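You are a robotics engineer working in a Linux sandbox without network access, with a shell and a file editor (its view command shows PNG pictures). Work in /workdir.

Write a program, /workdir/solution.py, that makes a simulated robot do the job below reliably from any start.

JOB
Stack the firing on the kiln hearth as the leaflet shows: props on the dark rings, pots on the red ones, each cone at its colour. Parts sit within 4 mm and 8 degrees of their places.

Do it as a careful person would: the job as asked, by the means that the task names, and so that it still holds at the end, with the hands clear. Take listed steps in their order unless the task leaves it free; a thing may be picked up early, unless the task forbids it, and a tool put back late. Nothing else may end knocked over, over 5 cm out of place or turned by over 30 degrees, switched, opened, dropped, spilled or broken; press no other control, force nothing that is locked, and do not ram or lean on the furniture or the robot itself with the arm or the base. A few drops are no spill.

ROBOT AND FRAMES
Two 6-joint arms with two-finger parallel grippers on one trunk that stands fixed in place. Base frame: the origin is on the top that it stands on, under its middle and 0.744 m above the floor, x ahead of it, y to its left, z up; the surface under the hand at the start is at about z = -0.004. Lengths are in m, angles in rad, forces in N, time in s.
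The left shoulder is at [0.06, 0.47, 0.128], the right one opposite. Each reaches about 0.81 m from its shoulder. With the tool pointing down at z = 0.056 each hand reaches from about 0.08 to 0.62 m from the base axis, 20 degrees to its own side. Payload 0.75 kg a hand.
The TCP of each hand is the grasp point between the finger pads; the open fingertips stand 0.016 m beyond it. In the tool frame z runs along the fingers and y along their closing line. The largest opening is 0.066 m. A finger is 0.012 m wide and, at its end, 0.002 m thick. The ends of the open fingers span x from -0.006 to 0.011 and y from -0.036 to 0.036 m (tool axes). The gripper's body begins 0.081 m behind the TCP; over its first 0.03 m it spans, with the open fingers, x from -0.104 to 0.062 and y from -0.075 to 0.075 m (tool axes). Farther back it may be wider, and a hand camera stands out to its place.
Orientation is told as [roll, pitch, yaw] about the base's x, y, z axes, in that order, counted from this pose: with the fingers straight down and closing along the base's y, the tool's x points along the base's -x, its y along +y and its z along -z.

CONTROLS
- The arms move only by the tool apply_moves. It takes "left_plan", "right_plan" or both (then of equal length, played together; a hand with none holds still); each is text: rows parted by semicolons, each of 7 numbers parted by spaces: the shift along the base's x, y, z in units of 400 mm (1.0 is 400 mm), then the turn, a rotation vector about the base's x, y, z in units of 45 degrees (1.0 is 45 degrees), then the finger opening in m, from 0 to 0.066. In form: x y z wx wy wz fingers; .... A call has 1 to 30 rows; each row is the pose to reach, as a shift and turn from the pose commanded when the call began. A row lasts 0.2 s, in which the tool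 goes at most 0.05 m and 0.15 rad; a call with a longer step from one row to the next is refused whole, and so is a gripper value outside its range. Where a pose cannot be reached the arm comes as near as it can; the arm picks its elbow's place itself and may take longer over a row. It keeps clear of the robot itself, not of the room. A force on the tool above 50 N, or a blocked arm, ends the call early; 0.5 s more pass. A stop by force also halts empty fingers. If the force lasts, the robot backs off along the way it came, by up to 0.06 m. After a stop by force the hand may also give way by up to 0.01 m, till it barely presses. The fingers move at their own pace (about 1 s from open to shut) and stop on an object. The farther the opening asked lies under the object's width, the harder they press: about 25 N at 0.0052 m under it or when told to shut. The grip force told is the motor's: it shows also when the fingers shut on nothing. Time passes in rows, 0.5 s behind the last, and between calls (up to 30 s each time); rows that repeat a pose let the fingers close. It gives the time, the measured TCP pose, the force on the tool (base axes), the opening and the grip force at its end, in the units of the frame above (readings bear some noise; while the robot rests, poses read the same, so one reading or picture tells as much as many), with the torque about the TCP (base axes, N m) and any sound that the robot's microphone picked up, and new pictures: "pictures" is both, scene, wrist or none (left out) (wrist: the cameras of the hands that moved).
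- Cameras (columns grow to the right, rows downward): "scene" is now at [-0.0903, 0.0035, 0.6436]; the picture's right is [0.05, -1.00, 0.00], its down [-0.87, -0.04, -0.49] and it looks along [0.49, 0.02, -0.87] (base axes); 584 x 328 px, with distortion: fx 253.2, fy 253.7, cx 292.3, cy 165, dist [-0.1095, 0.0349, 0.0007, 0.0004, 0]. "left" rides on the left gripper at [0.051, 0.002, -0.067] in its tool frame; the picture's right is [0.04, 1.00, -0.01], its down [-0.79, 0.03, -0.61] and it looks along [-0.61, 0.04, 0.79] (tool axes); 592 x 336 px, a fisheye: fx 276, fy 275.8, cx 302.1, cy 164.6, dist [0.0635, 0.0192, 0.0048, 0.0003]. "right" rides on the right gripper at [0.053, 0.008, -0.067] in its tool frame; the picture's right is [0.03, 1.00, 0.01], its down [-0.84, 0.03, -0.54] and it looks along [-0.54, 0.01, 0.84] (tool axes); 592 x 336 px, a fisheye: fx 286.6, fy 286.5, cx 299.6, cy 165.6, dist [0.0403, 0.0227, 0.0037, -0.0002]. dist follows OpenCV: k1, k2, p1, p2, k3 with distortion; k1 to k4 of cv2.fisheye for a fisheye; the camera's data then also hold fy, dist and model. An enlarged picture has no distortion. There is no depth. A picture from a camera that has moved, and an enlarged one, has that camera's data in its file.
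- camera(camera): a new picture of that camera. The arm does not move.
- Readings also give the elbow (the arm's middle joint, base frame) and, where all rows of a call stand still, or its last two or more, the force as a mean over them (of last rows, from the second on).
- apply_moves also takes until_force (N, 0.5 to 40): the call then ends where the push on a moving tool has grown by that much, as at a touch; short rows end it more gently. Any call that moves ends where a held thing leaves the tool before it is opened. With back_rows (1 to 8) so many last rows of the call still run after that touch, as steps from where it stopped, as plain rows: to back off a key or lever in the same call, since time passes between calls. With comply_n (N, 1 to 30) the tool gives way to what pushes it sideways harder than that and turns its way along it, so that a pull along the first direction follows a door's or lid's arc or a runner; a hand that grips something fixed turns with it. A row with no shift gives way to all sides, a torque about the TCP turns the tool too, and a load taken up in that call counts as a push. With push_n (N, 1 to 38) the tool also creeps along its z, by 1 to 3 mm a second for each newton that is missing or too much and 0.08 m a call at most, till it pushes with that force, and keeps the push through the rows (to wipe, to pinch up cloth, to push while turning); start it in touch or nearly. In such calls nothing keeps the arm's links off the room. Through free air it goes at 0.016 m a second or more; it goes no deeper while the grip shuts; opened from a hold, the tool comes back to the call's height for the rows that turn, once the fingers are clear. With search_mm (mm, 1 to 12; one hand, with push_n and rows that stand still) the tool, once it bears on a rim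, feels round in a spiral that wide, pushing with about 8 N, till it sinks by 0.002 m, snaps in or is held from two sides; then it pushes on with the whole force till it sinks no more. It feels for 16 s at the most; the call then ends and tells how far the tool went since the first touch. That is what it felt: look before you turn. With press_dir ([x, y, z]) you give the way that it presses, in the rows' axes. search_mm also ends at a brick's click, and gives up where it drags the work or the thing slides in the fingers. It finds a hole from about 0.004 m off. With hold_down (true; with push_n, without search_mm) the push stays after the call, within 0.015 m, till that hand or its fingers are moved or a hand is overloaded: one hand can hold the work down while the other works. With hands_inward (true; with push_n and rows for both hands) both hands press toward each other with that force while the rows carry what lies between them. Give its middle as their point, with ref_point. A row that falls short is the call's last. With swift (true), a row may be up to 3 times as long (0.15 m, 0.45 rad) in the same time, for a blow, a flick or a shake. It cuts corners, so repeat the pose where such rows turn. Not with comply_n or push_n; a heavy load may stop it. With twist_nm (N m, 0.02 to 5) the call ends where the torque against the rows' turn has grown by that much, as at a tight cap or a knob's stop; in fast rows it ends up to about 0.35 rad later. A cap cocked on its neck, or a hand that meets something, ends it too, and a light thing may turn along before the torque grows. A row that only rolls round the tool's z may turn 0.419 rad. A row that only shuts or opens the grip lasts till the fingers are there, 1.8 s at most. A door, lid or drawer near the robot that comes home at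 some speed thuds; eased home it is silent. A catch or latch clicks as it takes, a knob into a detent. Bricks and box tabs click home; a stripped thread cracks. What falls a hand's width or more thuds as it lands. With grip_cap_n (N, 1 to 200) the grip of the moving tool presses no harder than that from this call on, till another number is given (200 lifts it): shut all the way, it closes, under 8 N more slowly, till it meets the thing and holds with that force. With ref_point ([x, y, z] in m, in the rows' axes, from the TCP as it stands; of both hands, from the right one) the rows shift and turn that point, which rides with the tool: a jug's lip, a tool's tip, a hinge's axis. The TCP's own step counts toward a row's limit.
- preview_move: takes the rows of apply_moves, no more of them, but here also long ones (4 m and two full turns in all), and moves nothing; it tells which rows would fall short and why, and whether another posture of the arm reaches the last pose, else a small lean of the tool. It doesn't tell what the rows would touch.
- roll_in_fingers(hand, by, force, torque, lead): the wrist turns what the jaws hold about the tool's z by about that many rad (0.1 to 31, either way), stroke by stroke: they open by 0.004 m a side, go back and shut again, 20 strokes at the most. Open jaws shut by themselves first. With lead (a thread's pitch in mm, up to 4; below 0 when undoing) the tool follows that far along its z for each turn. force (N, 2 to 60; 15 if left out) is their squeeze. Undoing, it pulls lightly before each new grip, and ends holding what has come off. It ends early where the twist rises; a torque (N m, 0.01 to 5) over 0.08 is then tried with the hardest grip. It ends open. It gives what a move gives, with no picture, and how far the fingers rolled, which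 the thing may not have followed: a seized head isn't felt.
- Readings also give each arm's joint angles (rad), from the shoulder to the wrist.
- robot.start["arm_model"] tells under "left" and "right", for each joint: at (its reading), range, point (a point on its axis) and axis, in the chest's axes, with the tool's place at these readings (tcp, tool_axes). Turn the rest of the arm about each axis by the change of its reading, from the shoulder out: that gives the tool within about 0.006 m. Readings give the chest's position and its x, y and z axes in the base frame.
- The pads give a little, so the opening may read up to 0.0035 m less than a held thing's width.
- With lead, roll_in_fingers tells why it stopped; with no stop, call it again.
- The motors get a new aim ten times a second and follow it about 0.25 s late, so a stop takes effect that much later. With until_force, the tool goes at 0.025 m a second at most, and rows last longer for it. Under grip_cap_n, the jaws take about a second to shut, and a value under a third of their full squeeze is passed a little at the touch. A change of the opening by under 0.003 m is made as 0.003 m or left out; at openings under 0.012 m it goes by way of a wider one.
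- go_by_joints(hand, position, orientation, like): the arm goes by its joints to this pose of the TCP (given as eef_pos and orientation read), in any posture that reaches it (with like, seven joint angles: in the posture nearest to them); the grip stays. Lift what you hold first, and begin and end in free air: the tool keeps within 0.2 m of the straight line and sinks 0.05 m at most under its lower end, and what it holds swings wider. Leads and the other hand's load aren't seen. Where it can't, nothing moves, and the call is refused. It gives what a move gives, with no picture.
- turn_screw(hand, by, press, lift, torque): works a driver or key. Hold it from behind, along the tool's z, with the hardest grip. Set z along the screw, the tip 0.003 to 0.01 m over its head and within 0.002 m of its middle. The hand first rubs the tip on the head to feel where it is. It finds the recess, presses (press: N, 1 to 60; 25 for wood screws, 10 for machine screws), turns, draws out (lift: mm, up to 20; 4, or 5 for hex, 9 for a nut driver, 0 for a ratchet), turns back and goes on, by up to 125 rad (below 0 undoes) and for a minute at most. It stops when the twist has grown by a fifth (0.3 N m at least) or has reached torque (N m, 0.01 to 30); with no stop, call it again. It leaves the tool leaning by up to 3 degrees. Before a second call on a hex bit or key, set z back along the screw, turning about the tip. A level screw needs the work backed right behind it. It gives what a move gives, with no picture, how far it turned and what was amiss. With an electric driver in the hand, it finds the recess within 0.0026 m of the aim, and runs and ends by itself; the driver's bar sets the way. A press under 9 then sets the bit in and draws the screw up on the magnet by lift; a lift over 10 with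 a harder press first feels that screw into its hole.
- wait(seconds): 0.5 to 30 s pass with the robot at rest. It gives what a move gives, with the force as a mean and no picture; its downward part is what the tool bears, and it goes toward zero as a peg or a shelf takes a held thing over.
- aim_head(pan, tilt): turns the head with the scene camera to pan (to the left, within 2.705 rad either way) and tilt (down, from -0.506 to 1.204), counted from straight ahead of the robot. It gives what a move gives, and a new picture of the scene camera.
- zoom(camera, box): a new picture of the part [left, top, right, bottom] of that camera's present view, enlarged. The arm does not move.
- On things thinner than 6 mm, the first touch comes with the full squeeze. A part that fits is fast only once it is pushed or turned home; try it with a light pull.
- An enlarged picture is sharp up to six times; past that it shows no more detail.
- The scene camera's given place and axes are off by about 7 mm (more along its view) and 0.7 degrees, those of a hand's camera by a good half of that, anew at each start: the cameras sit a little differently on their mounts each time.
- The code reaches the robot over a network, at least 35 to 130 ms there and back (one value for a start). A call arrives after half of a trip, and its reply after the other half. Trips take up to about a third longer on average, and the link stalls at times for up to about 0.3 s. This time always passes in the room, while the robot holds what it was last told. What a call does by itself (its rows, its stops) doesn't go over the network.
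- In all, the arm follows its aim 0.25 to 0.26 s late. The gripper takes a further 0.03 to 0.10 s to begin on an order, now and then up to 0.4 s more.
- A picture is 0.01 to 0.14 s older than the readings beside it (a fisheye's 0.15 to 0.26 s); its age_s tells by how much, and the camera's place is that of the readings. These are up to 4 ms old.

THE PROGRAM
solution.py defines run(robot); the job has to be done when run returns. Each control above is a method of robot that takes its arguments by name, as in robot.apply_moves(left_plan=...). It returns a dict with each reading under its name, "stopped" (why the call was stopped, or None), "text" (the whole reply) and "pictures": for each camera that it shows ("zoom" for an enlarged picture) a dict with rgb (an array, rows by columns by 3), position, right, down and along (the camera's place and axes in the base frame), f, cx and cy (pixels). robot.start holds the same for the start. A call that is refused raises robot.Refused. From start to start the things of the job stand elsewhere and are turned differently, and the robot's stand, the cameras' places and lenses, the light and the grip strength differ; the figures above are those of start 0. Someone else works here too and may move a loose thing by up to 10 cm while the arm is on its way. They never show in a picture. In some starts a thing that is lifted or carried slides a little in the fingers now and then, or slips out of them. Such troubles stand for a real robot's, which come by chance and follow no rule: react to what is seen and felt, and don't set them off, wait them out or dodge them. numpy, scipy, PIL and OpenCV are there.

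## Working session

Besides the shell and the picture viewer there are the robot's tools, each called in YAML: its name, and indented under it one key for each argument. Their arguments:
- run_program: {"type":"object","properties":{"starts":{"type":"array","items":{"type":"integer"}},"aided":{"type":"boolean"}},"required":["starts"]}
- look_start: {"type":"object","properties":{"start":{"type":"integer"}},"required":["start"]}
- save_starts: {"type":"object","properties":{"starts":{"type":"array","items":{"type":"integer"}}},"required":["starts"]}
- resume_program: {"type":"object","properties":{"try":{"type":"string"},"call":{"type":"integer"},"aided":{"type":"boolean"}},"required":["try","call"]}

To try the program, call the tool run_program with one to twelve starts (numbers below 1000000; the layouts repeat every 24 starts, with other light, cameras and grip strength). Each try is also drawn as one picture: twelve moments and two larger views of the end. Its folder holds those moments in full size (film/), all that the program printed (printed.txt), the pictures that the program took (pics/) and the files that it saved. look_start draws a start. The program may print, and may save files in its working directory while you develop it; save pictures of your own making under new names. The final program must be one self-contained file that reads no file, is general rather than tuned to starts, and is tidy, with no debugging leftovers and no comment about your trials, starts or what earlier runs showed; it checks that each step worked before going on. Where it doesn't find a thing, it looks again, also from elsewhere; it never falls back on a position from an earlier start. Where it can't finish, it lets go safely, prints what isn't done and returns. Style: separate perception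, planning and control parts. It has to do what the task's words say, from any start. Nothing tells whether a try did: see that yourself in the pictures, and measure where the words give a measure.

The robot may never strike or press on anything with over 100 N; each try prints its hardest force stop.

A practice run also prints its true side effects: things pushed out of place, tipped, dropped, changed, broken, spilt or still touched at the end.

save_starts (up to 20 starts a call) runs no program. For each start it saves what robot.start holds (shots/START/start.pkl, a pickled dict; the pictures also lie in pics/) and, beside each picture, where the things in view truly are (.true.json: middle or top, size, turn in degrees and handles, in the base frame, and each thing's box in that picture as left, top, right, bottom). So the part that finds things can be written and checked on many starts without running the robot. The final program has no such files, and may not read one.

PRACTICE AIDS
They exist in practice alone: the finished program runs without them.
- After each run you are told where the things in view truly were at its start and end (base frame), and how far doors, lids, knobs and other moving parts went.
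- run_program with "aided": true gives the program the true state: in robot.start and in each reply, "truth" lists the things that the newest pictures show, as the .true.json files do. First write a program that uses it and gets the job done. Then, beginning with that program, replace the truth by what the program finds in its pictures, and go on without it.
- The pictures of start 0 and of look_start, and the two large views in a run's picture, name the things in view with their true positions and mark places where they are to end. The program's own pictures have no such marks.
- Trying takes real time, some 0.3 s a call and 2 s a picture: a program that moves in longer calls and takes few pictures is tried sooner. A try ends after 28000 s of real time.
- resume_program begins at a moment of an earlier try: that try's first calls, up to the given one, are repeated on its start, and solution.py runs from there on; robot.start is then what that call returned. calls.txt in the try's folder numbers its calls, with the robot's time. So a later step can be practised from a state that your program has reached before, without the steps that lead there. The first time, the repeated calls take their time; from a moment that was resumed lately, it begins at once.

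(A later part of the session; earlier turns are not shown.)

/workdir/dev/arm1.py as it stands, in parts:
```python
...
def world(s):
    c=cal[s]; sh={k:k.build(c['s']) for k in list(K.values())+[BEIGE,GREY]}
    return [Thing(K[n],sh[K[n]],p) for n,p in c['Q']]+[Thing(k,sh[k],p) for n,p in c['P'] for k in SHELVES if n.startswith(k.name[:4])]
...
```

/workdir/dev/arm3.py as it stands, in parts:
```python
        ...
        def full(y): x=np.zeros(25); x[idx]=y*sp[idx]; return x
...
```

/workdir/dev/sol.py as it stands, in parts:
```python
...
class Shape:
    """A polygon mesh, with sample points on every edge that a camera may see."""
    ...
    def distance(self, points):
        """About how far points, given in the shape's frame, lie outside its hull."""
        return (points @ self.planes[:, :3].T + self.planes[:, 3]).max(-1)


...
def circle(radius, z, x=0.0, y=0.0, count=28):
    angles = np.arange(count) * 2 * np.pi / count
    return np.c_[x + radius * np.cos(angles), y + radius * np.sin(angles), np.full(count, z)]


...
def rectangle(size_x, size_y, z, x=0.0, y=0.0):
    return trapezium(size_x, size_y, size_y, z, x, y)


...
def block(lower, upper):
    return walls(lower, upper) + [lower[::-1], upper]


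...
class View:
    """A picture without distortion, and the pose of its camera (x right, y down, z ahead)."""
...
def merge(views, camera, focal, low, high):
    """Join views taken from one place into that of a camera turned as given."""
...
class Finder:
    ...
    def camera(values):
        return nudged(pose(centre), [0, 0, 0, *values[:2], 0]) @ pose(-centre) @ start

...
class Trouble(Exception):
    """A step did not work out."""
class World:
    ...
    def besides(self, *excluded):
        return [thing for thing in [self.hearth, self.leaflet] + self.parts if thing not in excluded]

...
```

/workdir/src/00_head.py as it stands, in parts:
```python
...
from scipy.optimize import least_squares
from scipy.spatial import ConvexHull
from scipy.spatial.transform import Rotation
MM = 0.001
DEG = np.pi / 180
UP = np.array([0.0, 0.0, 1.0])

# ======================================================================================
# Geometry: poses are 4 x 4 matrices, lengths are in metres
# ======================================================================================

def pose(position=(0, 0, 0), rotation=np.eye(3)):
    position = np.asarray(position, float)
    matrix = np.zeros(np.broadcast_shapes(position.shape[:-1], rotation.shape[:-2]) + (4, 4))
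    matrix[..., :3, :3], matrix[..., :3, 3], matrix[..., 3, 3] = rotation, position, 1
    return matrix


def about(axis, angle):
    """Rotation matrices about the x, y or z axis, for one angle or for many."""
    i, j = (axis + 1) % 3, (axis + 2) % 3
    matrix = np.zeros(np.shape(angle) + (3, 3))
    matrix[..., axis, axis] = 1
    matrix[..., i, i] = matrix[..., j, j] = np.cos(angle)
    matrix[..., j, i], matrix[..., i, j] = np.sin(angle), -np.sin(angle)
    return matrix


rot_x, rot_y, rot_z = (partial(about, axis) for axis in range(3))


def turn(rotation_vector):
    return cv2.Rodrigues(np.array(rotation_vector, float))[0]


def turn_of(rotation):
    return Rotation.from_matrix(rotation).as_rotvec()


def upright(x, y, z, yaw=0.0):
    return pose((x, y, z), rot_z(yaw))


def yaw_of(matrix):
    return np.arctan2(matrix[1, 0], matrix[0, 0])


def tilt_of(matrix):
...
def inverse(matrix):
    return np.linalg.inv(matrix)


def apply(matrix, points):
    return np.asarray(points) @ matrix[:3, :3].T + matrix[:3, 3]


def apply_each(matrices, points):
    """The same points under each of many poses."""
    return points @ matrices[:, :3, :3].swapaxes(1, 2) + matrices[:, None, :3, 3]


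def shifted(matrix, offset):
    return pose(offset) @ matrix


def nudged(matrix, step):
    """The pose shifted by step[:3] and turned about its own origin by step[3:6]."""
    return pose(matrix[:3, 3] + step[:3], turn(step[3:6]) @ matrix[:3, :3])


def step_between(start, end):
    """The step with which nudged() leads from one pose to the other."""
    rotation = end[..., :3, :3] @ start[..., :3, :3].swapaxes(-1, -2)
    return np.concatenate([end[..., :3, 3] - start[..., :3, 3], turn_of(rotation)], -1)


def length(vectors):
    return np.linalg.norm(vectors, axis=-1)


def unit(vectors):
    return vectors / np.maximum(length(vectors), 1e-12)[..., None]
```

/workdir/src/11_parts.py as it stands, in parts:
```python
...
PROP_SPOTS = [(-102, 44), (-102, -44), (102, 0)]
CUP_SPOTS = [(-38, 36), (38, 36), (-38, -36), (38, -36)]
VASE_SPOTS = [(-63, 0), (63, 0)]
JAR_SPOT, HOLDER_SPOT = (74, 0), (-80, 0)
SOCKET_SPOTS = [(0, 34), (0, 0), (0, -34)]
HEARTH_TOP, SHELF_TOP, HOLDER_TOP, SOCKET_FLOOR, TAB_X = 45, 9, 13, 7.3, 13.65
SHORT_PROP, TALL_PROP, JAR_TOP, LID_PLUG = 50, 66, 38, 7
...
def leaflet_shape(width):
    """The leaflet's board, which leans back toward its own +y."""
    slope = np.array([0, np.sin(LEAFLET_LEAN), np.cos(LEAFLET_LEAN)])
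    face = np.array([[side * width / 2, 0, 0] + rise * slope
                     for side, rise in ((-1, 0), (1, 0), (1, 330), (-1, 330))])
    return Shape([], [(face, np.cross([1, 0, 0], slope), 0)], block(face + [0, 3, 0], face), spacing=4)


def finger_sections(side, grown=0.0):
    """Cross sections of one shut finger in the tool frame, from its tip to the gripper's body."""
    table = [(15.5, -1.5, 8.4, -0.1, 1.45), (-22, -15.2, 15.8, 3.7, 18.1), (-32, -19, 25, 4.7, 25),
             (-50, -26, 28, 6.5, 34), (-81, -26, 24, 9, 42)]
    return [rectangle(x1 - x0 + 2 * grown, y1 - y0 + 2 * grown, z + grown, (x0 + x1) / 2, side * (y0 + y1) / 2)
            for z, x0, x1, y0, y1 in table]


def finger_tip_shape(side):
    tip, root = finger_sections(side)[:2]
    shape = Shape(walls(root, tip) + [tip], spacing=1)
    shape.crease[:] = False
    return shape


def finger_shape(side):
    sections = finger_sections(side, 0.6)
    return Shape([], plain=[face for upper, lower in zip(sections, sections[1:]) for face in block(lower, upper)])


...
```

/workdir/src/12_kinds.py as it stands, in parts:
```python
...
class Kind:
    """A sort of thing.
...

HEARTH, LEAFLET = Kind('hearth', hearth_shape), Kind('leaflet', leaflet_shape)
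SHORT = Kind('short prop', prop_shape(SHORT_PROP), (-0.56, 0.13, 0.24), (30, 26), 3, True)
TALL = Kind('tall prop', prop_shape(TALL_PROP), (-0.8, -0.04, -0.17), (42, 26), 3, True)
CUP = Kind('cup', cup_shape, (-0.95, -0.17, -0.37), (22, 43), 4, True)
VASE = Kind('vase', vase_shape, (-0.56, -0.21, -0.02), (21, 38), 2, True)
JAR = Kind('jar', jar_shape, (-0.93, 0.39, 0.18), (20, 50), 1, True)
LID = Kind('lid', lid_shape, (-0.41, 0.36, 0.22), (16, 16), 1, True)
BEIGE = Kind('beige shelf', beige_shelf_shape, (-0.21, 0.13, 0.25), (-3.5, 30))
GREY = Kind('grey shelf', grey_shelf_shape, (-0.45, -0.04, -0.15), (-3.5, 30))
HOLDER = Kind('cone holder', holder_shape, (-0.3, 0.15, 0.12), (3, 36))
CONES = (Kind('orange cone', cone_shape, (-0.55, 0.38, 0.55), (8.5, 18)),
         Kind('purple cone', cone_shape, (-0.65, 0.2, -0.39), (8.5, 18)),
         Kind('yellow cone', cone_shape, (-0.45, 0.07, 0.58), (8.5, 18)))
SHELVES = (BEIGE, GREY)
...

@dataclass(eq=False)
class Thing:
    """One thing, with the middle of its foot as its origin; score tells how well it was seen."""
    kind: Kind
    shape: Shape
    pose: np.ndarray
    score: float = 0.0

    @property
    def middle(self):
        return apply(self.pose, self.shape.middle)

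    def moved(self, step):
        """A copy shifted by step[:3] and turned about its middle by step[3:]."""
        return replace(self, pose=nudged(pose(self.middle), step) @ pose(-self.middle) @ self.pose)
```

View /workdir/pics/m.png

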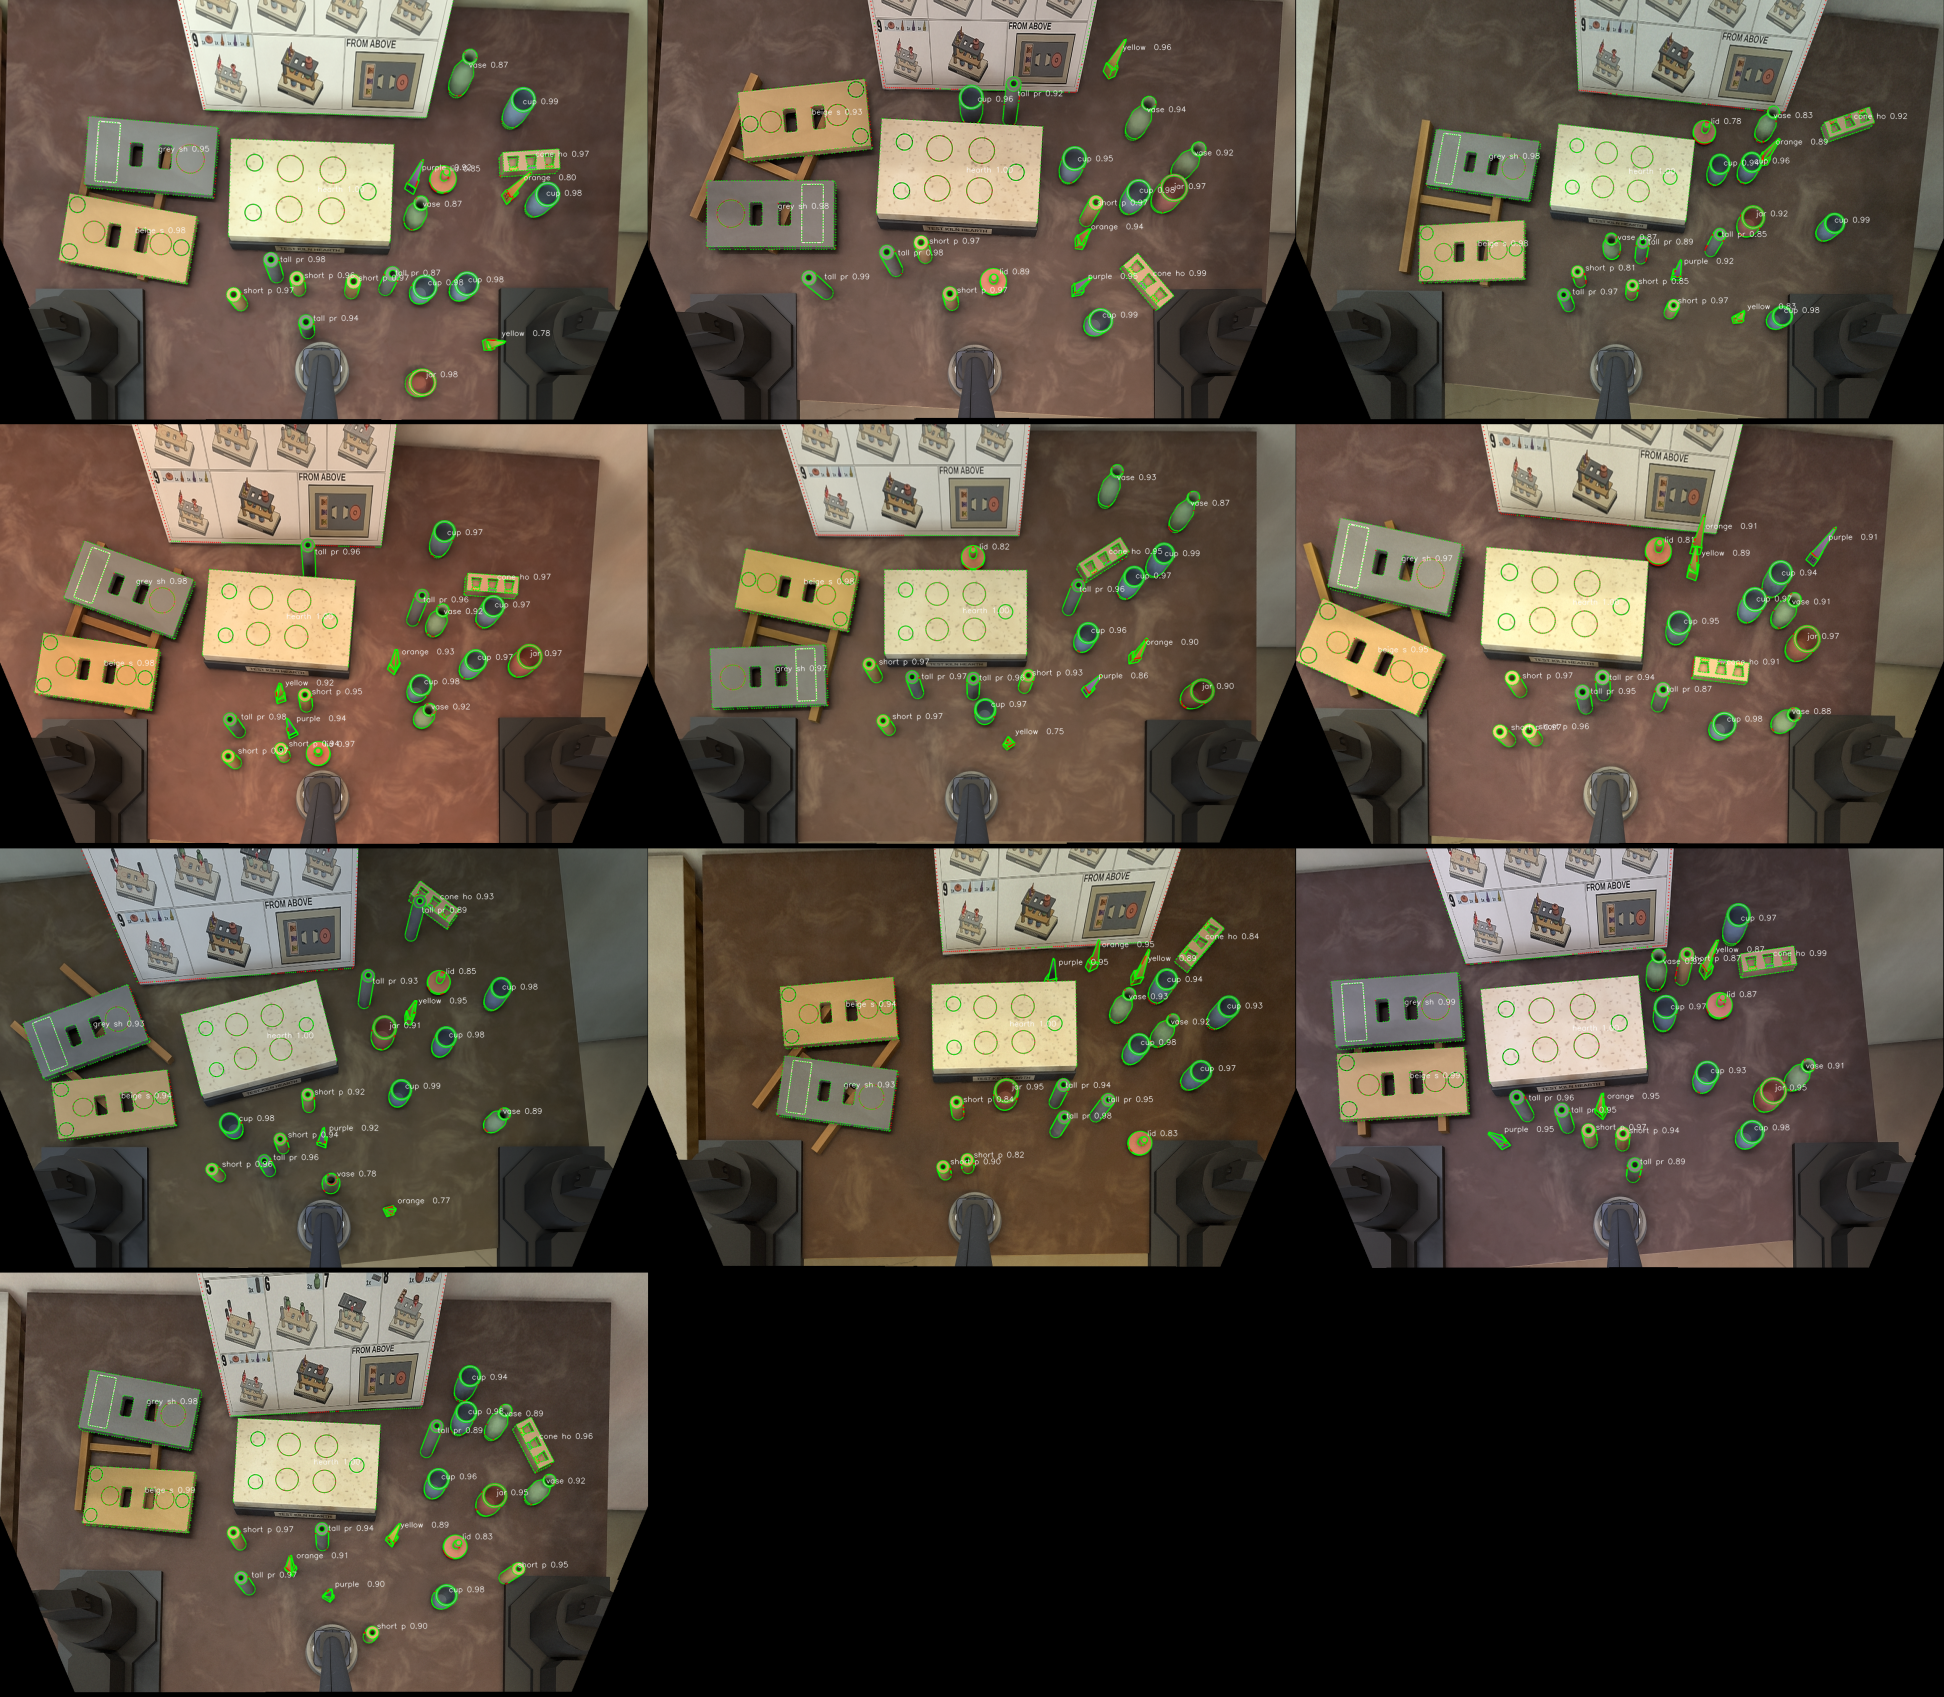

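```bash
cd /workdir; python3 - <<'E'
import re
p='src/11_parts.py'; s=open(p).read()
i=s.index('def finger_sections'); fingers=s[i:]; s=s[:i].rstrip('\n')+'\n'
s=s.replace("block(face + [0, 3, 0], face)","block(face + [0, 80, 0], face)")
open(p,'w').write(s)
open('src/13_robot.py','w').write('''# ======================================================================================
# The robot's own build
# ======================================================================================

UPPER_ARM, FOREARM, WRIST_TO_TCP = np.array([0.05955, 0, 0.3]), 0.3, 0.1997
JOINTS_LOW = np.array([-2.2, -1.3, 0.5, -2.6, 0.3, -2.98])
JOINTS_HIGH = np.array([2.2, 1.17, 2.85, 2.6, 2.14, 2.98])
LEVERS = np.array([0.5, 0.5, 0.36, 0.2, 0.2, 0.05])
WIDEST = 0.066
PINCH = np.array([3.4, 0, 15.5]) * MM


class Linkage:
    """An arm's kinematics; offsets are the true joint angles less those that are read."""

    def __init__(self, shoulder, offsets=0.0):
        self.shoulder, self.offsets = shoulder, offsets

    def links(self, angles):
        """The poses of the forearm (at the elbow) and of the hand."""
        q = np.moveaxis(angles + self.offsets, -1, 0)
        upper = rot_z(q[0]) @ rot_y(q[1])
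        forearm = self.shoulder @ pose(upper @ UPPER_ARM, upper @ rot_y(q[2]))
        wrist = pose(FOREARM * UP, rot_z(q[3]) @ rot_y(q[4]) @ rot_z(q[5]))
        return forearm, forearm @ wrist @ pose(WRIST_TO_TCP * UP)

    def hand(self, angles):
        return self.links(angles)[1]

    def angles(self, hand):
        """The joint angles for poses of the hand; out of reach the elbow is straight."""
        local = inverse(self.shoulder) @ hand @ pose(-WRIST_TO_TCP * UP)
        x, y, z = np.moveaxis(local[..., :3, 3], -1, 0)
        upper, crook = length(UPPER_ARM), np.arctan2(UPPER_ARM[0], UPPER_ARM[2])
        bend = np.arccos(np.clip((x * x + y * y + z * z - upper ** 2 - FOREARM ** 2) / (2 * upper * FOREARM), -1, 1))
        slant = np.arctan2(np.hypot(x, y), z) - np.arctan2(FOREARM * np.sin(bend), upper + FOREARM * np.cos(bend))
        wrist = (rot_z(np.arctan2(y, x)) @ rot_y(slant + bend)).swapaxes(-1, -2) @ local[..., :3, :3]
        return np.stack([np.arctan2(y, x), slant - crook, bend + crook,
                         np.arctan2(wrist[..., 1, 2], wrist[..., 0, 2]), np.arccos(np.clip(wrist[..., 2, 2], -1, 1)),
                         np.arctan2(wrist[..., 2, 1], -wrist[..., 2, 0])], -1) - self.offsets


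def leeway(angles):
    """How far the joint that is nearest to its limit is from it."""
    return np.minimum(angles - JOINTS_LOW, JOINTS_HIGH - angles).min(-1)


def pointing(yaw, lean):
    """The hand's rotation with its fingers down, then leant to point toward a yaw."""
    return rot_z(yaw) @ rot_y(np.pi - np.asarray(lean))


'''+fingers[:fingers.index('SIDES =')]+'''def finger_points(side):
    """Points along the edges and the back of one shut finger."""
    sections = np.array(finger_sections(side))
    rails = np.concatenate([sections, (sections + np.roll(sections, 1, 1))[:, 1::2] / 2], 1)
    return MM * np.concatenate([np.linspace(lower, upper, count, endpoint=False).reshape(-1, 3)
                                for lower, upper, count in zip(rails, rails[1:], (4, 1, 2, 2))])


def balls(low, high, radius=12.0):
    """Balls (x, y, z, radius) that fill a box."""
    low, high = np.array(low) + 0.75 * radius, np.array(high) - 0.75 * radius
    axes = [np.linspace(a, b, 2 + int((b - a) / (1.8 * radius))) for a, b in zip(low, high)]
    return MM * np.array([centre + (radius,) for centre in product(*axes)])


def fixture(lower, upper):
    return Thing(ROBOT, Shape([], plain=block(lower, upper)), pose())


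SIDES = (-1, 1)
FINGER_TIPS, FINGERS = [finger_tip_shape(side) for side in SIDES], [finger_shape(side) for side in SIDES]
FINGER_POINTS = [finger_points(side) for side in SIDES]
HAND_BALLS = np.concatenate([balls((-36, -75, -125), (36, 75, -81)), balls((-104, -24, -160), (-36, 24, -81), 15),
                             balls((36, -13, -105), (65, 19, -54)), balls((-36, -42, -225), (36, 42, -125), 30)])
FOREARM_BALLS = MM * np.array([(0, 0, z, 42) for z in range(0, 301, 50)])
ROBOT_BODY = [fixture(circle(58, 0), circle(58, 25)), fixture(rectangle(72, 72, 25), rectangle(72, 72, 82)),
              fixture(circle(24, 82, -8), circle(24, 560, -70))]
ROBOT_BODY += [fixture(*(rectangle(360, 256, z, -20, side * 470) for z in (0, 12))) for side in SIDES]
ROBOT_BODY += [fixture(*(circle(radius, z, 50, side * 470) for z in (12, top)))
               for side in SIDES for radius, top in ((105, 30), (80, 160))]


def fingers_at(hand, opening):
    return [Thing(ROBOT, shape, hand @ pose((0, side * opening / 2, 0))) for side, shape in zip(SIDES, FINGERS)]
''')
p='src/12_kinds.py'; s=open(p).read()
s=s.replace("HEARTH, LEAFLET = Kind('hearth', hearth_shape), Kind('leaflet', leaflet_shape)","HEARTH, LEAFLET, ROBOT = Kind('hearth', hearth_shape), Kind('leaflet', leaflet_shape), Kind('robot', None)")
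s=s.replace('''

@dataclass(eq=False)
class Thing:''','''

@dataclass(eq=False)
class Seat:
    """The place for one part, in millimetres in the frame of its base: another seat, or the hearth."""
    kind: Kind
    offset: tuple
    base: object = None


def leaflet_steps():
    """The seats of each step of the leaflet, in its order."""
    def seats(kind, spots, z, base=None):
        return [Seat(kind, (*spot, z), base) for spot in spots]

    beige = Seat(BEIGE, (0, 0, HEARTH_TOP + SHORT_PROP))
    grey = Seat(GREY, (0, 0, HEARTH_TOP + SHORT_PROP + SHELF_TOP + TALL_PROP))
    jar, holder = Seat(JAR, (*JAR_SPOT, SHELF_TOP), grey), Seat(HOLDER, (*HOLDER_SPOT, SHELF_TOP), grey)
    return [seats(SHORT, PROP_SPOTS, HEARTH_TOP), seats(CUP, CUP_SPOTS, HEARTH_TOP), [beige],
            seats(TALL, PROP_SPOTS, SHELF_TOP, beige), seats(VASE, VASE_SPOTS, SHELF_TOP, beige), [grey],
            [jar], [holder], [Seat(LID, (0, 0, JAR_TOP - LID_PLUG), jar)],
            [Seat(kind, (*spot, SOCKET_FLOOR), holder) for kind, spot in zip(CONES, SOCKET_SPOTS)]]


@dataclass(eq=False)
class Thing:''')
open(p,'w').write(s)
E
cat > src/23_calibration.py <<'E'
@dataclass
class Sighting:
    """Joint readings, and the hand camera's pose in the hearth's frame as its picture showed it."""
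    angles: np.ndarray
    camera: np.ndarray


def calibrate(world, arms, sightings, mounts):
    """Find each arm's true kinematics and camera mount, and the true place and size of the hearth.

    mounts holds each camera's pose on its hand as the fingertips show it. Returns the
    (linkage, mount) of each arm, the hearth's pose and the scale."""
    hearth_spread = [0.015, 0.015, 0.015, 0.03, 0.03]
    arm_spread = [0.02, 0.01, 0.01, 0.05, 0.05, 0.05] + [0.007, 0.007, 0.002, 0.006, 0.006] + [0.005] * 6
    spread = np.array(hearth_spread + arm_spread * len(arms))

    def unpack(values):
        values = values * spread
        models = [(Linkage(nudged(arm.nominal.shoulder, np.r_[own[6:11], 0]), own[:6]), nudged(arm.mount, own[11:]))
                  for arm, own in zip(arms, values[5:].reshape(len(arms), -1))]
        return models, nudged(world.hearth.pose, np.r_[values[:3], 0, 0, values[3]]), world.scale * (1 + values[4])

    def misses(values):
        models, hearth, scale = unpack(values)
        rows = [values]
        for arm, (linkage, mount) in zip(arms, models):
            seen = np.array([sighting.camera for sighting in sightings[arm]])
            seen = hearth @ pose(seen[:, :3, 3] * scale / world.scale, seen[:, :3, :3]) @ inverse(mount)
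            hands = linkage.hand(np.array([sighting.angles for sighting in sightings[arm]]))
            rows.append(step_between(hands, seen) / ([0.6 * MM] * 3 + [0.003] * 3))
            rows += [(apply(inverse(shown), PINCH) - apply(inverse(mount), PINCH)) / [0.3 * MM, 0.3 * MM, 1.5 * MM]
                     for shown in mounts[arm]]
        return np.concatenate([np.ravel(row) for row in rows])

    return unpack(least_squares(misses, least_squares(misses, np.zeros(len(spread)), loss='soft_l1').x,
                                loss='cauchy', f_scale=3).x)
E
cat > src/40_control.py <<'E'
# ======================================================================================
# Control: the cameras and the arms
# ======================================================================================

ROW_SHIFT, ROW_TURN, CALL_ROWS, CALL_TURN = 0.04, 0.115, 30, 2.0


def camera_pose(picture):
    axes = np.array([picture['right'], picture['down'], picture['along']]).T
    return pose(picture['position'], Rotation.from_matrix(axes).as_matrix())


class Camera:
    """Takes enlarged pictures, as these have no distortion."""

    def __init__(self, robot, name):
        self.robot, self.name, self.lens = robot, name, robot.start['pictures'][name]

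    def pixels(self, slopes):
        """Where rays, given as x / z and y / z, lie in the camera's plain picture."""
        lens, radius = self.lens, length(slopes)[:, None] + 1e-9
        angle = np.arctan(radius) if lens['model'] == 'fisheye' else radius
        bent = angle * (1 + lens['dist'][0] * angle ** 2 + lens['dist'][1] * angle ** 4)
        return slopes * bent / radius * [lens['f'], lens['fy']] + [lens['cx'], lens['cy']]

    def zoom(self, centre, half):
        """A view that reaches about so far to either side of a ray, with the camera's pose as read."""
        size = np.array(self.lens['rgb'].shape[1::-1])
        left, middle, right = self.pixels(np.array(centre) + [[-half, 0], [0, 0], [half, 0]])
        row = np.clip(middle[1], 20, size[1] - 20)
        rise = min(row, size[1] - row, (right[0] - left[0]) * size[1] / size[0] / 2)
        box = [np.clip(left[0], 0, size[0] - 40), row - rise, np.clip(right[0], 40, size[0]), row + rise]
        picture = self.robot.zoom(camera=self.name, box=[round(edge) for edge in box])['pictures']['zoom']
        return View(picture['rgb'], picture['f'], (picture['cx'], picture['cy']), camera_pose(picture))

    def frame(self, camera, points, margin, aspect=1.0):
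        """A view of points and a margin around them, from a known camera pose."""
        local = apply(inverse(camera), points)
        depth = np.maximum(local[:, 2:], 0.04)
        low, high = ((local[:, :2] - margin) / depth).min(0), ((local[:, :2] + margin) / depth).max(0)
        low, high = np.clip([low, high], -1.4, 1.4)
        view = self.zoom((low + high) / 2, max(*(high - low) * [1, aspect] / 2, 0.15))
        view.camera = camera
        return view


class Head:
    """The scene camera, which is aimed at the table once and then stays."""

    def __init__(self, robot):
        robot.aim_head(pan=0.0, tilt=1.08)
        self.camera = Camera(robot, 'scene')
        self.pose = camera_pose(robot.camera(camera='scene')['pictures']['scene'])
        self.downward = inverse(self.pose) @ pose(self.pose[:3, 3], LOOKING_DOWN)

    def survey(self):
        """The whole table in one sharp view, as if the camera looked straight down."""
        tiles = [self.camera.zoom(centre, 0.34) for centre in product((-0.55, 0, 0.55), (-0.36, 0, 0.34))]
        for tile in tiles:
            tile.camera = self.pose
        x, y, z = self.pose[:3, 3]
        return merge(tiles, self.pose @ self.downward, 750, np.array([y - 0.7, x - 0.85]) / z,
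                     np.array([y + 0.66, x + 0.1]) / z)

    def look(self, points, margin):
        return self.camera.frame(self.pose, points, margin, 1.8)


class Arm:
    """One arm with its gripper and its camera.

    Friction leaves each joint short of its command, on the side that it comes from. So the
    commands lead by that lag, and what remains of it after a move is remembered for the next."""

    def __init__(self, robot, name, side):
        self.robot, self.name, self.side, self.state = robot, name, side, robot.start
        self.nominal = self.linkage = Linkage(pose((0.06, side * 0.47, 0.128)))
        self.rest = pose((0.3, side * 0.5, 0.28), pointing(0, 0))
        self.camera, self.white = Camera(robot, name), None
        self.mount = inverse(self.reading) @ camera_pose(self.camera.lens)
        self.command, self.opening = self.reading, WIDEST
        self.rising, self.lag_errors = np.zeros(6, int), np.zeros((2, 6))

    @property
    def reading(self):
        rotation = Rotation.from_euler('xyz', self.state[f'{self.name}_orientation']).as_matrix()
        return pose(self.state[f'{self.name}_eef_pos'], rotation @ pointing(0, 0))

    @property
    def angles(self):
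        return self.nominal.angles(self.reading)

    @property
    def hand(self):
        """Where the hand truly is."""
        return self.linkage.hand(self.angles)

    @property
    def gap(self):
        return self.state[f'{self.name}_opening']

    def look(self, points, margin):
        return self.camera.frame(self.hand @ self.mount, points, margin)

    def send(self, commands):
        """Play rows of joint commands, in as many calls as it takes."""
        hands = self.nominal.hand(np.array(commands))
        while len(hands):
            steps = step_between(self.command, hands[:CALL_ROWS])
            steps = steps[np.maximum.accumulate(length(steps[:, 3:])) < CALL_TURN]
            rows = np.c_[steps[:, :3] / 0.4, steps[:, 3:] / (45 * DEG), np.full(len(steps), self.opening)]
            plan = '; '.join(' '.join(f'{value:.6f}' for value in row) for row in rows)
            self.state = self.robot.apply_moves(**{f'{self.name}_plan': plan})
            self.command, hands = hands[len(steps) - 1], hands[len(steps):]
            if self.state['stopped']:
                self.command = self.reading
                raise Trouble(f'the {self.name} arm was stopped: {self.state["stopped"]}')

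    def eased(self, start, goal, pace=1.0):
        """Rows of joint angles that start and end gently."""
        hands = self.nominal.hand(np.linspace(start, goal, 21))
        rates = 20 * step_between(hands[:-1], hands[1:])
        rows = max(length(rates[:, :3]).max() / ROW_SHIFT, length(rates[:, 3:]).max() / ROW_TURN) / pace
        ticks = np.arange(int(np.ceil(rows + min(2.5, 2.5 * rows + 0.5)))) + 0.5
        speeds = np.minimum(np.minimum(ticks, ticks[::-1]) / 2.5, 1)
        return start + np.r_[0, np.cumsum(speeds) / speeds.sum(), 1][:, None] * (goal - start)

    def lag(self, path):
        """By how much the readings will exceed the commands along a path."""
        shoulder, forearm = path[:, 1], path[:, 1] + path[:, 2]
        weight = 0.459 * np.sin(shoulder + 0.196) + 0.3 * np.sin(forearm) + 0.084 * np.sin(forearm + path[:, 4])
        falling = np.array([2.3, 8, 12, 2.8, 4.5, 4.5]) + np.outer(weight, [0, 61, 0, 0, 0, 0])
        rising = np.array([-2.7, -6, -3, -2.4, -3, -3.5]) + np.outer(weight, [0, 20, 0, 0, 0, 0])
        return np.where(self.rising, rising, falling) / 1000 + self.lag_errors[self.rising, range(6)]

    def glide(self, goal, pace=1.0, free=True):
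        """Move the joints together to a goal; free tells that nothing is touched on the way."""
        start = self.angles
        moving = np.abs(goal - start) * LEVERS > 0.25 * MM
        self.rising = np.where(moving, goal > start, self.rising)
        path = self.eased(start, goal, pace)
        self.send(np.where(moving, path - self.lag(path), self.nominal.angles(self.command)))
        if free:
            errors = self.lag_errors[self.rising, range(6)] + 0.8 * moving * (self.angles - goal)
            self.lag_errors[self.rising, range(6)] = np.clip(errors, -0.03, 0.03)

    def reach(self, hand, tolerance, tries=5):
        """Bring the hand to a pose nearby, correcting until it is within a tolerance."""
        goal = self.linkage.angles(hand)
        if leeway(goal) < -0.05 or np.abs(goal - self.angles).max() > 1:
            raise Trouble(f'the {self.name} hand cannot get there')
        for _ in range(tries):
            self.glide(goal, 0.4)
            if length(self.hand[:3, 3] - hand[:3, 3]) < tolerance:
                return
        if length(self.hand[:3, 3] - hand[:3, 3]) > tolerance + 4 * MM:
            raise Trouble(f'the {self.name} hand is held up')

    def spread(self, opening):
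        """Move the fingers alone."""
        self.opening = min(opening, WIDEST)
        self.send([self.nominal.angles(self.command)] * 3)

    def withdraw(self):
        """Go to the rest pose from any pose in free air."""
        angles = np.delete(self.state[f'{self.name}_joint angles'], 2) * [-self.side, 1, 1, -self.side, 1, -self.side]
        if angles[2] < 0.3:
            # With the wrist at its stop, an overstretched elbow can only bend the right way.
            cocked = np.r_[angles[:4], 2.21, angles[5]]
            self.send(self.eased(angles, cocked, 0.3))
            self.send(self.eased(cocked, np.r_[cocked[0], cocked[1] - 0.3, 0.7, cocked[3:]], 0.4))
        self.state = self.robot.go_by_joints(hand=self.name, position=self.rest[:3, 3].tolist(), orientation=[0, 0, 0])
        self.command = self.rest
        if length(self.reading[:3, 3] - self.rest[:3, 3]) > 0.03:
            self.command = self.reading
            raise Trouble(f'the {self.name} arm did not get to its rest')
E
cat > src/30_planning.py <<'E'
# ======================================================================================
# Planning: grips, routes and the choice of the next move
# ======================================================================================

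LEANS = np.array([-40, -30, -20, -10, 0, 10, 20, 30, 40, 48]) * DEG
HOVER, STAND_OFF, ROOMY = 0.02, 0.065, 0.025


def backed(hand, distance):
    return hand @ pose(-distance * UP)


def clearance(poses, balls, things, cap=ROOMY):
    """For each pose, how near the balls (x, y, z, radius) that ride on it come to any thing."""
    points, least = apply_each(poses, balls[:, :3]), np.full((len(poses), len(balls)), cap)
    radii, slack = np.broadcast_to(balls[:, 3], least.shape), cap + balls[:, 3].max()
    low, high = points.min((0, 1)), points.max((0, 1))
    for thing in things:
        corners = apply(thing.pose, thing.shape.hull)
        bounds = corners.min(0) - slack, corners.max(0) + slack
        if (bounds[0] < high).all() and (bounds[1] > low).all():
            near = np.ones(least.shape, bool)
            for axis in range(3):
                near &= (points[..., axis] > bounds[0][axis]) & (points[..., axis] < bounds[1][axis])
            distances = thing.shape.distance(apply(inverse(thing.pose), points[near])) - radii[near]
            least[near] = np.minimum(least[near], distances)
    return least.min(1)


def lowest(poses, balls):
    return (apply_each(poses, balls[:, :3])[..., 2] - balls[:, 3]).min(1)


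def as_balls(points):
    return np.c_[points, np.zeros(len(points))]


def finger_balls(opening):
    return as_balls(np.concatenate([points + [0, side * opening / 2, 0] for side, points in zip(SIDES, FINGER_POINTS)]))


@dataclass
class Move:
    """One arm takes a part (grip is the hand's pose in its frame) to a seat, or aside."""
    cost: float
    arm: object = None
    part: Thing = None
    grip: np.ndarray = None
    goal: np.ndarray = None
    seat: Seat = None


def cheapest(moves):
    return min(moves, key=lambda move: move.cost, default=Move(np.inf))


class Planner:
    def __init__(self, world, arms):
        self.world, self.arms = world, arms

    def width(self, part):
        return part.kind.grip[1] * MM * self.world.scale

    def opening(self, part):
        return min(self.width(part) + 17 * MM, WIDEST)

    def grips(self, part):
        """Poses of the hand in a part's frame, by spin about the part's axis and by lean."""
        spins = np.linspace(0, 2 * np.pi, 24 if part.kind.round else 2, endpoint=False)
        heights = part.kind.grip[0] * MM * self.world.scale + 5 * MM * np.abs(np.sin(LEANS))
        return pose(np.outer(heights, UP), pointing(spins[:, None], LEANS)) @ pose(-PINCH)

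    def grip_costs(self, arm, part, placements, grips, things):
        """How awkward each grip is at each placement of a part; infinite where it cannot be had."""
        hands = (np.array(placements)[:, None, None] @ grips).reshape(-1, 4, 4)
        stations = np.array([hands, shifted(hands, HOVER * UP)] + [backed(hands, STAND_OFF * k) for k in (0.45, 1)])
        angles, costs = arm.linkage.angles(stations), np.full(len(hands), np.inf)
        own = clearance(grips.reshape(-1, 4, 4), HAND_BALLS, [replace(part, pose=pose())])
        usable = (leeway(angles).min(0) > 0) & np.tile(own > 4 * MM, len(placements))
        if usable.any():
            angles, fingers = angles[:, usable], finger_balls(self.opening(part))
            forearms, stations = arm.linkage.links(angles.reshape(-1, 6))
            tips = lowest(hands[usable], fingers).min() + (0.03 if part.kind in SHELVES else 0)
            tall = [thing for thing in things if apply(thing.pose, thing.shape.hull)[:, 2].max() > tips]
            room = np.min([clearance(stations, fingers, tall), clearance(stations, HAND_BALLS, things) - 2 * MM,
                           lowest(stations, HAND_BALLS) - self.world.table - 2 * MM,
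                           clearance(forearms, FOREARM_BALLS, things)], 0).reshape(4, -1).min(0)
            lean = np.arccos(-hands[usable, 2, 2].clip(-1, 1))
            costs[usable] = np.where(room < 3 * MM, np.inf, 0.03 / np.maximum(room, MM) + (lean / 0.45) ** 2
                                     + 0.15 / (0.05 + leeway(angles).min(0)) + 0.06 * angles[0, :, 5] ** 2)
        return costs.reshape((len(placements),) + grips.shape[:-2])

    def taking(self, arm, part, placements, things):
        return self.grip_costs(arm, part, placements, self.grips(part), things)

    def putting(self, arm, part, placements, things):
        """Like taking(), but a round part may be put down turned any way."""
        costs = self.taking(arm, part, placements, things)
        return costs.min(1, keepdims=True) if part.kind.round else costs

    def release(self, arm, part, grip, goal):
        """The goal, turned as suits the arm best for a part that is in its hand."""
        spins = np.linspace(0, 2 * np.pi, 48 if part.kind.round else 1, endpoint=False)
        goals = goal @ pose(rotation=rot_z(spins))
        costs = self.grip_costs(arm, part, goals, grip[None, None], self.world.besides(part)).ravel()
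        if np.isinf(costs.min()):
            raise Trouble(f'the {part.kind.name} cannot be put down as it is held')
        return goals[costs.argmin()]

    def free_spots(self, part, avoided=()):
        """Roomy places on the table, those between the arms first."""
        grid = np.array(list(product(np.arange(0.03, 0.48, 0.015), np.arange(-0.42, 0.33, 0.015), [self.world.table + 0.01])))
        room = clearance(pose(grid), np.zeros((1, 4)), self.world.besides(part) + self.world.rack, 0.13) - part.shape.radius
        for thing in avoided:
            room[length(grid - thing.middle) < 0.14] = 0
        merit = np.where(room > 0.022, np.minimum(room, 0.06) - 0.12 * length(grid[:, :2] - (0.15, 0)), -np.inf)
        spots = []
        while len(spots) < 10 and np.isfinite(merit.max()):
            spots.append(grid[merit.argmax()])
            merit[length(grid - spots[-1]) < 0.055] = -np.inf
        return spots

    def move_from(self, costs, arm, part, goals):
        index = np.unravel_index(costs.argmin(), costs.shape)
        return Move(costs[index], arm, part, self.grips(part)[index[1:]], goals[index[0]])

    def direct(self, part, seat):
        things, goals = self.world.besides(part), [self.world.goal(seat)]
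        return replace(cheapest(
            self.move_from(self.taking(arm, part, [part.pose], things) + self.putting(arm, part, goals, things), arm, part, goals)
            for arm in self.arms), seat=seat)

    def aside(self, part, seat, avoided=()):
        """The best move to a free spot, for going on to a seat from there."""
        things = self.world.besides(part)
        later = things + self.world.to_come(seat)
        takes = {arm: self.taking(arm, part, [part.pose], things) for arm in self.arms}
        puts = {arm: self.putting(arm, part, [self.world.goal(seat)], later) for arm in self.arms}
        moves = []
        for x, y, _ in self.free_spots(part, avoided):
            goals = [upright(x, y, self.world.table, yaw)
                     for yaw in np.linspace(0, 2 * np.pi, 1 if part.kind.round else 12, endpoint=False)]
            onward = np.min([np.full(len(goals), 50.0)] + [(self.taking(arm, part, goals, later) + put).min((1, 2))
                             for arm, put in puts.items() if np.isfinite(put.min())], 0)
            moves += [self.move_from(take + self.putting(arm, part, goals, things) + onward[:, None, None], arm, part, goals)
                      for arm, take in takes.items() if np.isfinite(take.min())]
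        return cheapest(moves)

    def least_cost(self, part, placement, things):
        return min(self.taking(arm, part, [placement], things).min() for arm in self.arms)

    def unblock(self, part):
        """A move that takes the nearest loose neighbour away from a part."""
        neighbours = [other for other in self.world.loose() if other is not part and other.kind not in SHELVES]
        for other in sorted(neighbours, key=lambda thing: length(thing.middle - part.middle)):
            if length(other.middle - part.middle) < 0.14:
                move = self.aside(other, self.world.seat_for(other), [part])
                if np.isfinite(move.cost):
                    return move
        return Move(np.inf)

    def rescue(self, step):
        """A move that takes away a part which this step would put out of reach."""
        built = self.world.besides(*self.world.loose()) + [self.world.phantom(seat) for seat in step]
        for part in self.world.loose():
            if part.kind not in SHELVES + (step[0].kind,) and self.least_cost(part, part.pose, built) > 7:
                now = self.least_cost(part, part.pose, self.world.besides(*self.world.loose()))
                if now < self.least_cost(part, part.pose, built) - 1:
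                    move = self.aside(part, self.world.seat_for(part))
                    move = move if np.isfinite(move.cost) else self.unblock(part)
                    if np.isfinite(move.cost):
                        return move
        return None

    def next_move(self, seats):
        """The move toward filling the one of some empty seats that the others would hinder most."""
        def hindrance(seat):
            others = [self.world.phantom(other) for other in seats if other is not seat]
            things = self.world.besides(*self.world.loose(), self.world.occupant(seat)) + others
            return self.least_cost(self.world.phantom(seat), self.world.goal(seat), things)

        taken = [seat for seat in seats if self.world.occupant(seat)]
        seat = taken[0] if taken else max(seats, key=hindrance)
        parts = [self.world.occupant(seat)] if taken else [part for part in self.world.loose() if part.kind is seat.kind]
        move = cheapest(self.direct(part, seat) for part in parts)
        if move.cost > 12:
            move = cheapest([move] + [self.aside(part, seat) for part in parts])
        if np.isinf(move.cost):
            move = cheapest(self.unblock(part) for part in parts)
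        if np.isinf(move.cost):
            raise Trouble(f'no {seat.kind.name} can be taken to its place')
        return move

    def route(self, arm, goal, opening, load=None, ignored=()):
        """Joint angles to pass, one after the other, on a clear way to a pose of the hand.

        load holds points, in the hand's frame, of what it carries."""
        ends, things = np.array([arm.hand, goal]), self.world.besides(*ignored)
        balls = np.concatenate([HAND_BALLS, finger_balls(opening)] + ([] if load is None else [as_balls(load)]))

        def room(angles):
            forearms, hands = arm.linkage.links(angles)
            return np.array([np.minimum(clearance(hands, balls, things), clearance(forearms, FOREARM_BALLS, things)),
                             np.minimum(lowest(hands, balls) - self.world.table - 0.06, ROOMY)])

        def penalty(start, end):
            angles = np.linspace(start, end, 3 + int((np.abs(end - start) * (LEVERS + 0.08)).sum() / 0.02))
            hands, found = arm.linkage.hand(angles), room(angles)
            away = length(hands[:, None, :3, 3] - ends[:, :3, 3])
            wanted = np.minimum((at_ends[:, None] + np.array([0.15, 0.7])[:, None, None] * away).min(2), ROOMY)
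            if found[0].min() < min(at_ends[0].min() - MM, 4 * MM):
                return np.inf
            return 40 * np.maximum(wanted - found - MM, 0).max()

        inward = unit((arm.linkage.shoulder[:3, 3] - ends[:, :3, 3]) * [1, 1, 0])
        vias = arm.linkage.angles(np.array([shifted(end, rise * UP + pull * way) for end, way in zip(ends, inward)
                                            for rise in (0.03, 0.06, 0.1, 0.16, 0.24) for pull in (0, 0.03, 0.1, 0.22)]))
        vias = vias[(leeway(vias) > 0) & (room(vias)[0] > 5 * MM)]
        nodes = np.concatenate([[arm.angles, arm.linkage.angles(goal)], vias])
        at_ends, checked = room(nodes[:2]), set()
        costs = length((nodes[:, None] - nodes) * LEVERS) + 0.04
        while True:
            totals, before = dijkstra(costs, indices=0, return_predecessors=True)
            if np.isinf(totals[1]):
                raise Trouble(f'there is no clear way for the {arm.name} arm')
            path = [1]
            while path[0] != 0:
                path.insert(0, before[path[0]])
            fresh = set(zip(path, path[1:])) - checked
            if not fresh:
                return nodes[path[1:]]
            for start, end in fresh:
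                costs[start, end] += penalty(nodes[start], nodes[end])
            checked |= fresh

    def vantage(self, arm, target, yaw, distance, height, lean):
        """A safe pose of the hand, about as given, from which its camera sees a point; or None."""
        hand = pose(np.r_[target[:2] - distance * rot_z(yaw)[:2, 0], height], pointing(yaw, lean))
        inward = unit((arm.linkage.shoulder[:3, 3] - hand[:3, 3]) * [1, 1, 0])
        for pull in np.arange(0, 0.25, 0.02):
            position = hand[:3, 3] + pull * inward
            hands = pose([position], pointing(np.arctan2(*(target - position)[1::-1]), lean))
            balls = np.concatenate([HAND_BALLS, finger_balls(WIDEST)])
            if leeway(arm.linkage.angles(hands)) > 0.12 and clearance(hands, balls, self.world.besides(), 0.06) > 0.05:
                return hands[0]
        return None
E
sed -i 's/^from scipy.spatial import ConvexHull/from scipy.sparse.csgraph import dijkstra\nfrom scipy.spatial import ConvexHull/' src/00_head.py; ls runs/009_start0/pics | head -8
```

```text
000_left.json
000_left.png
000_right.json
000_right.png
000_scene.json
000_scene.png
008_zoom.json
008_zoom.png
```

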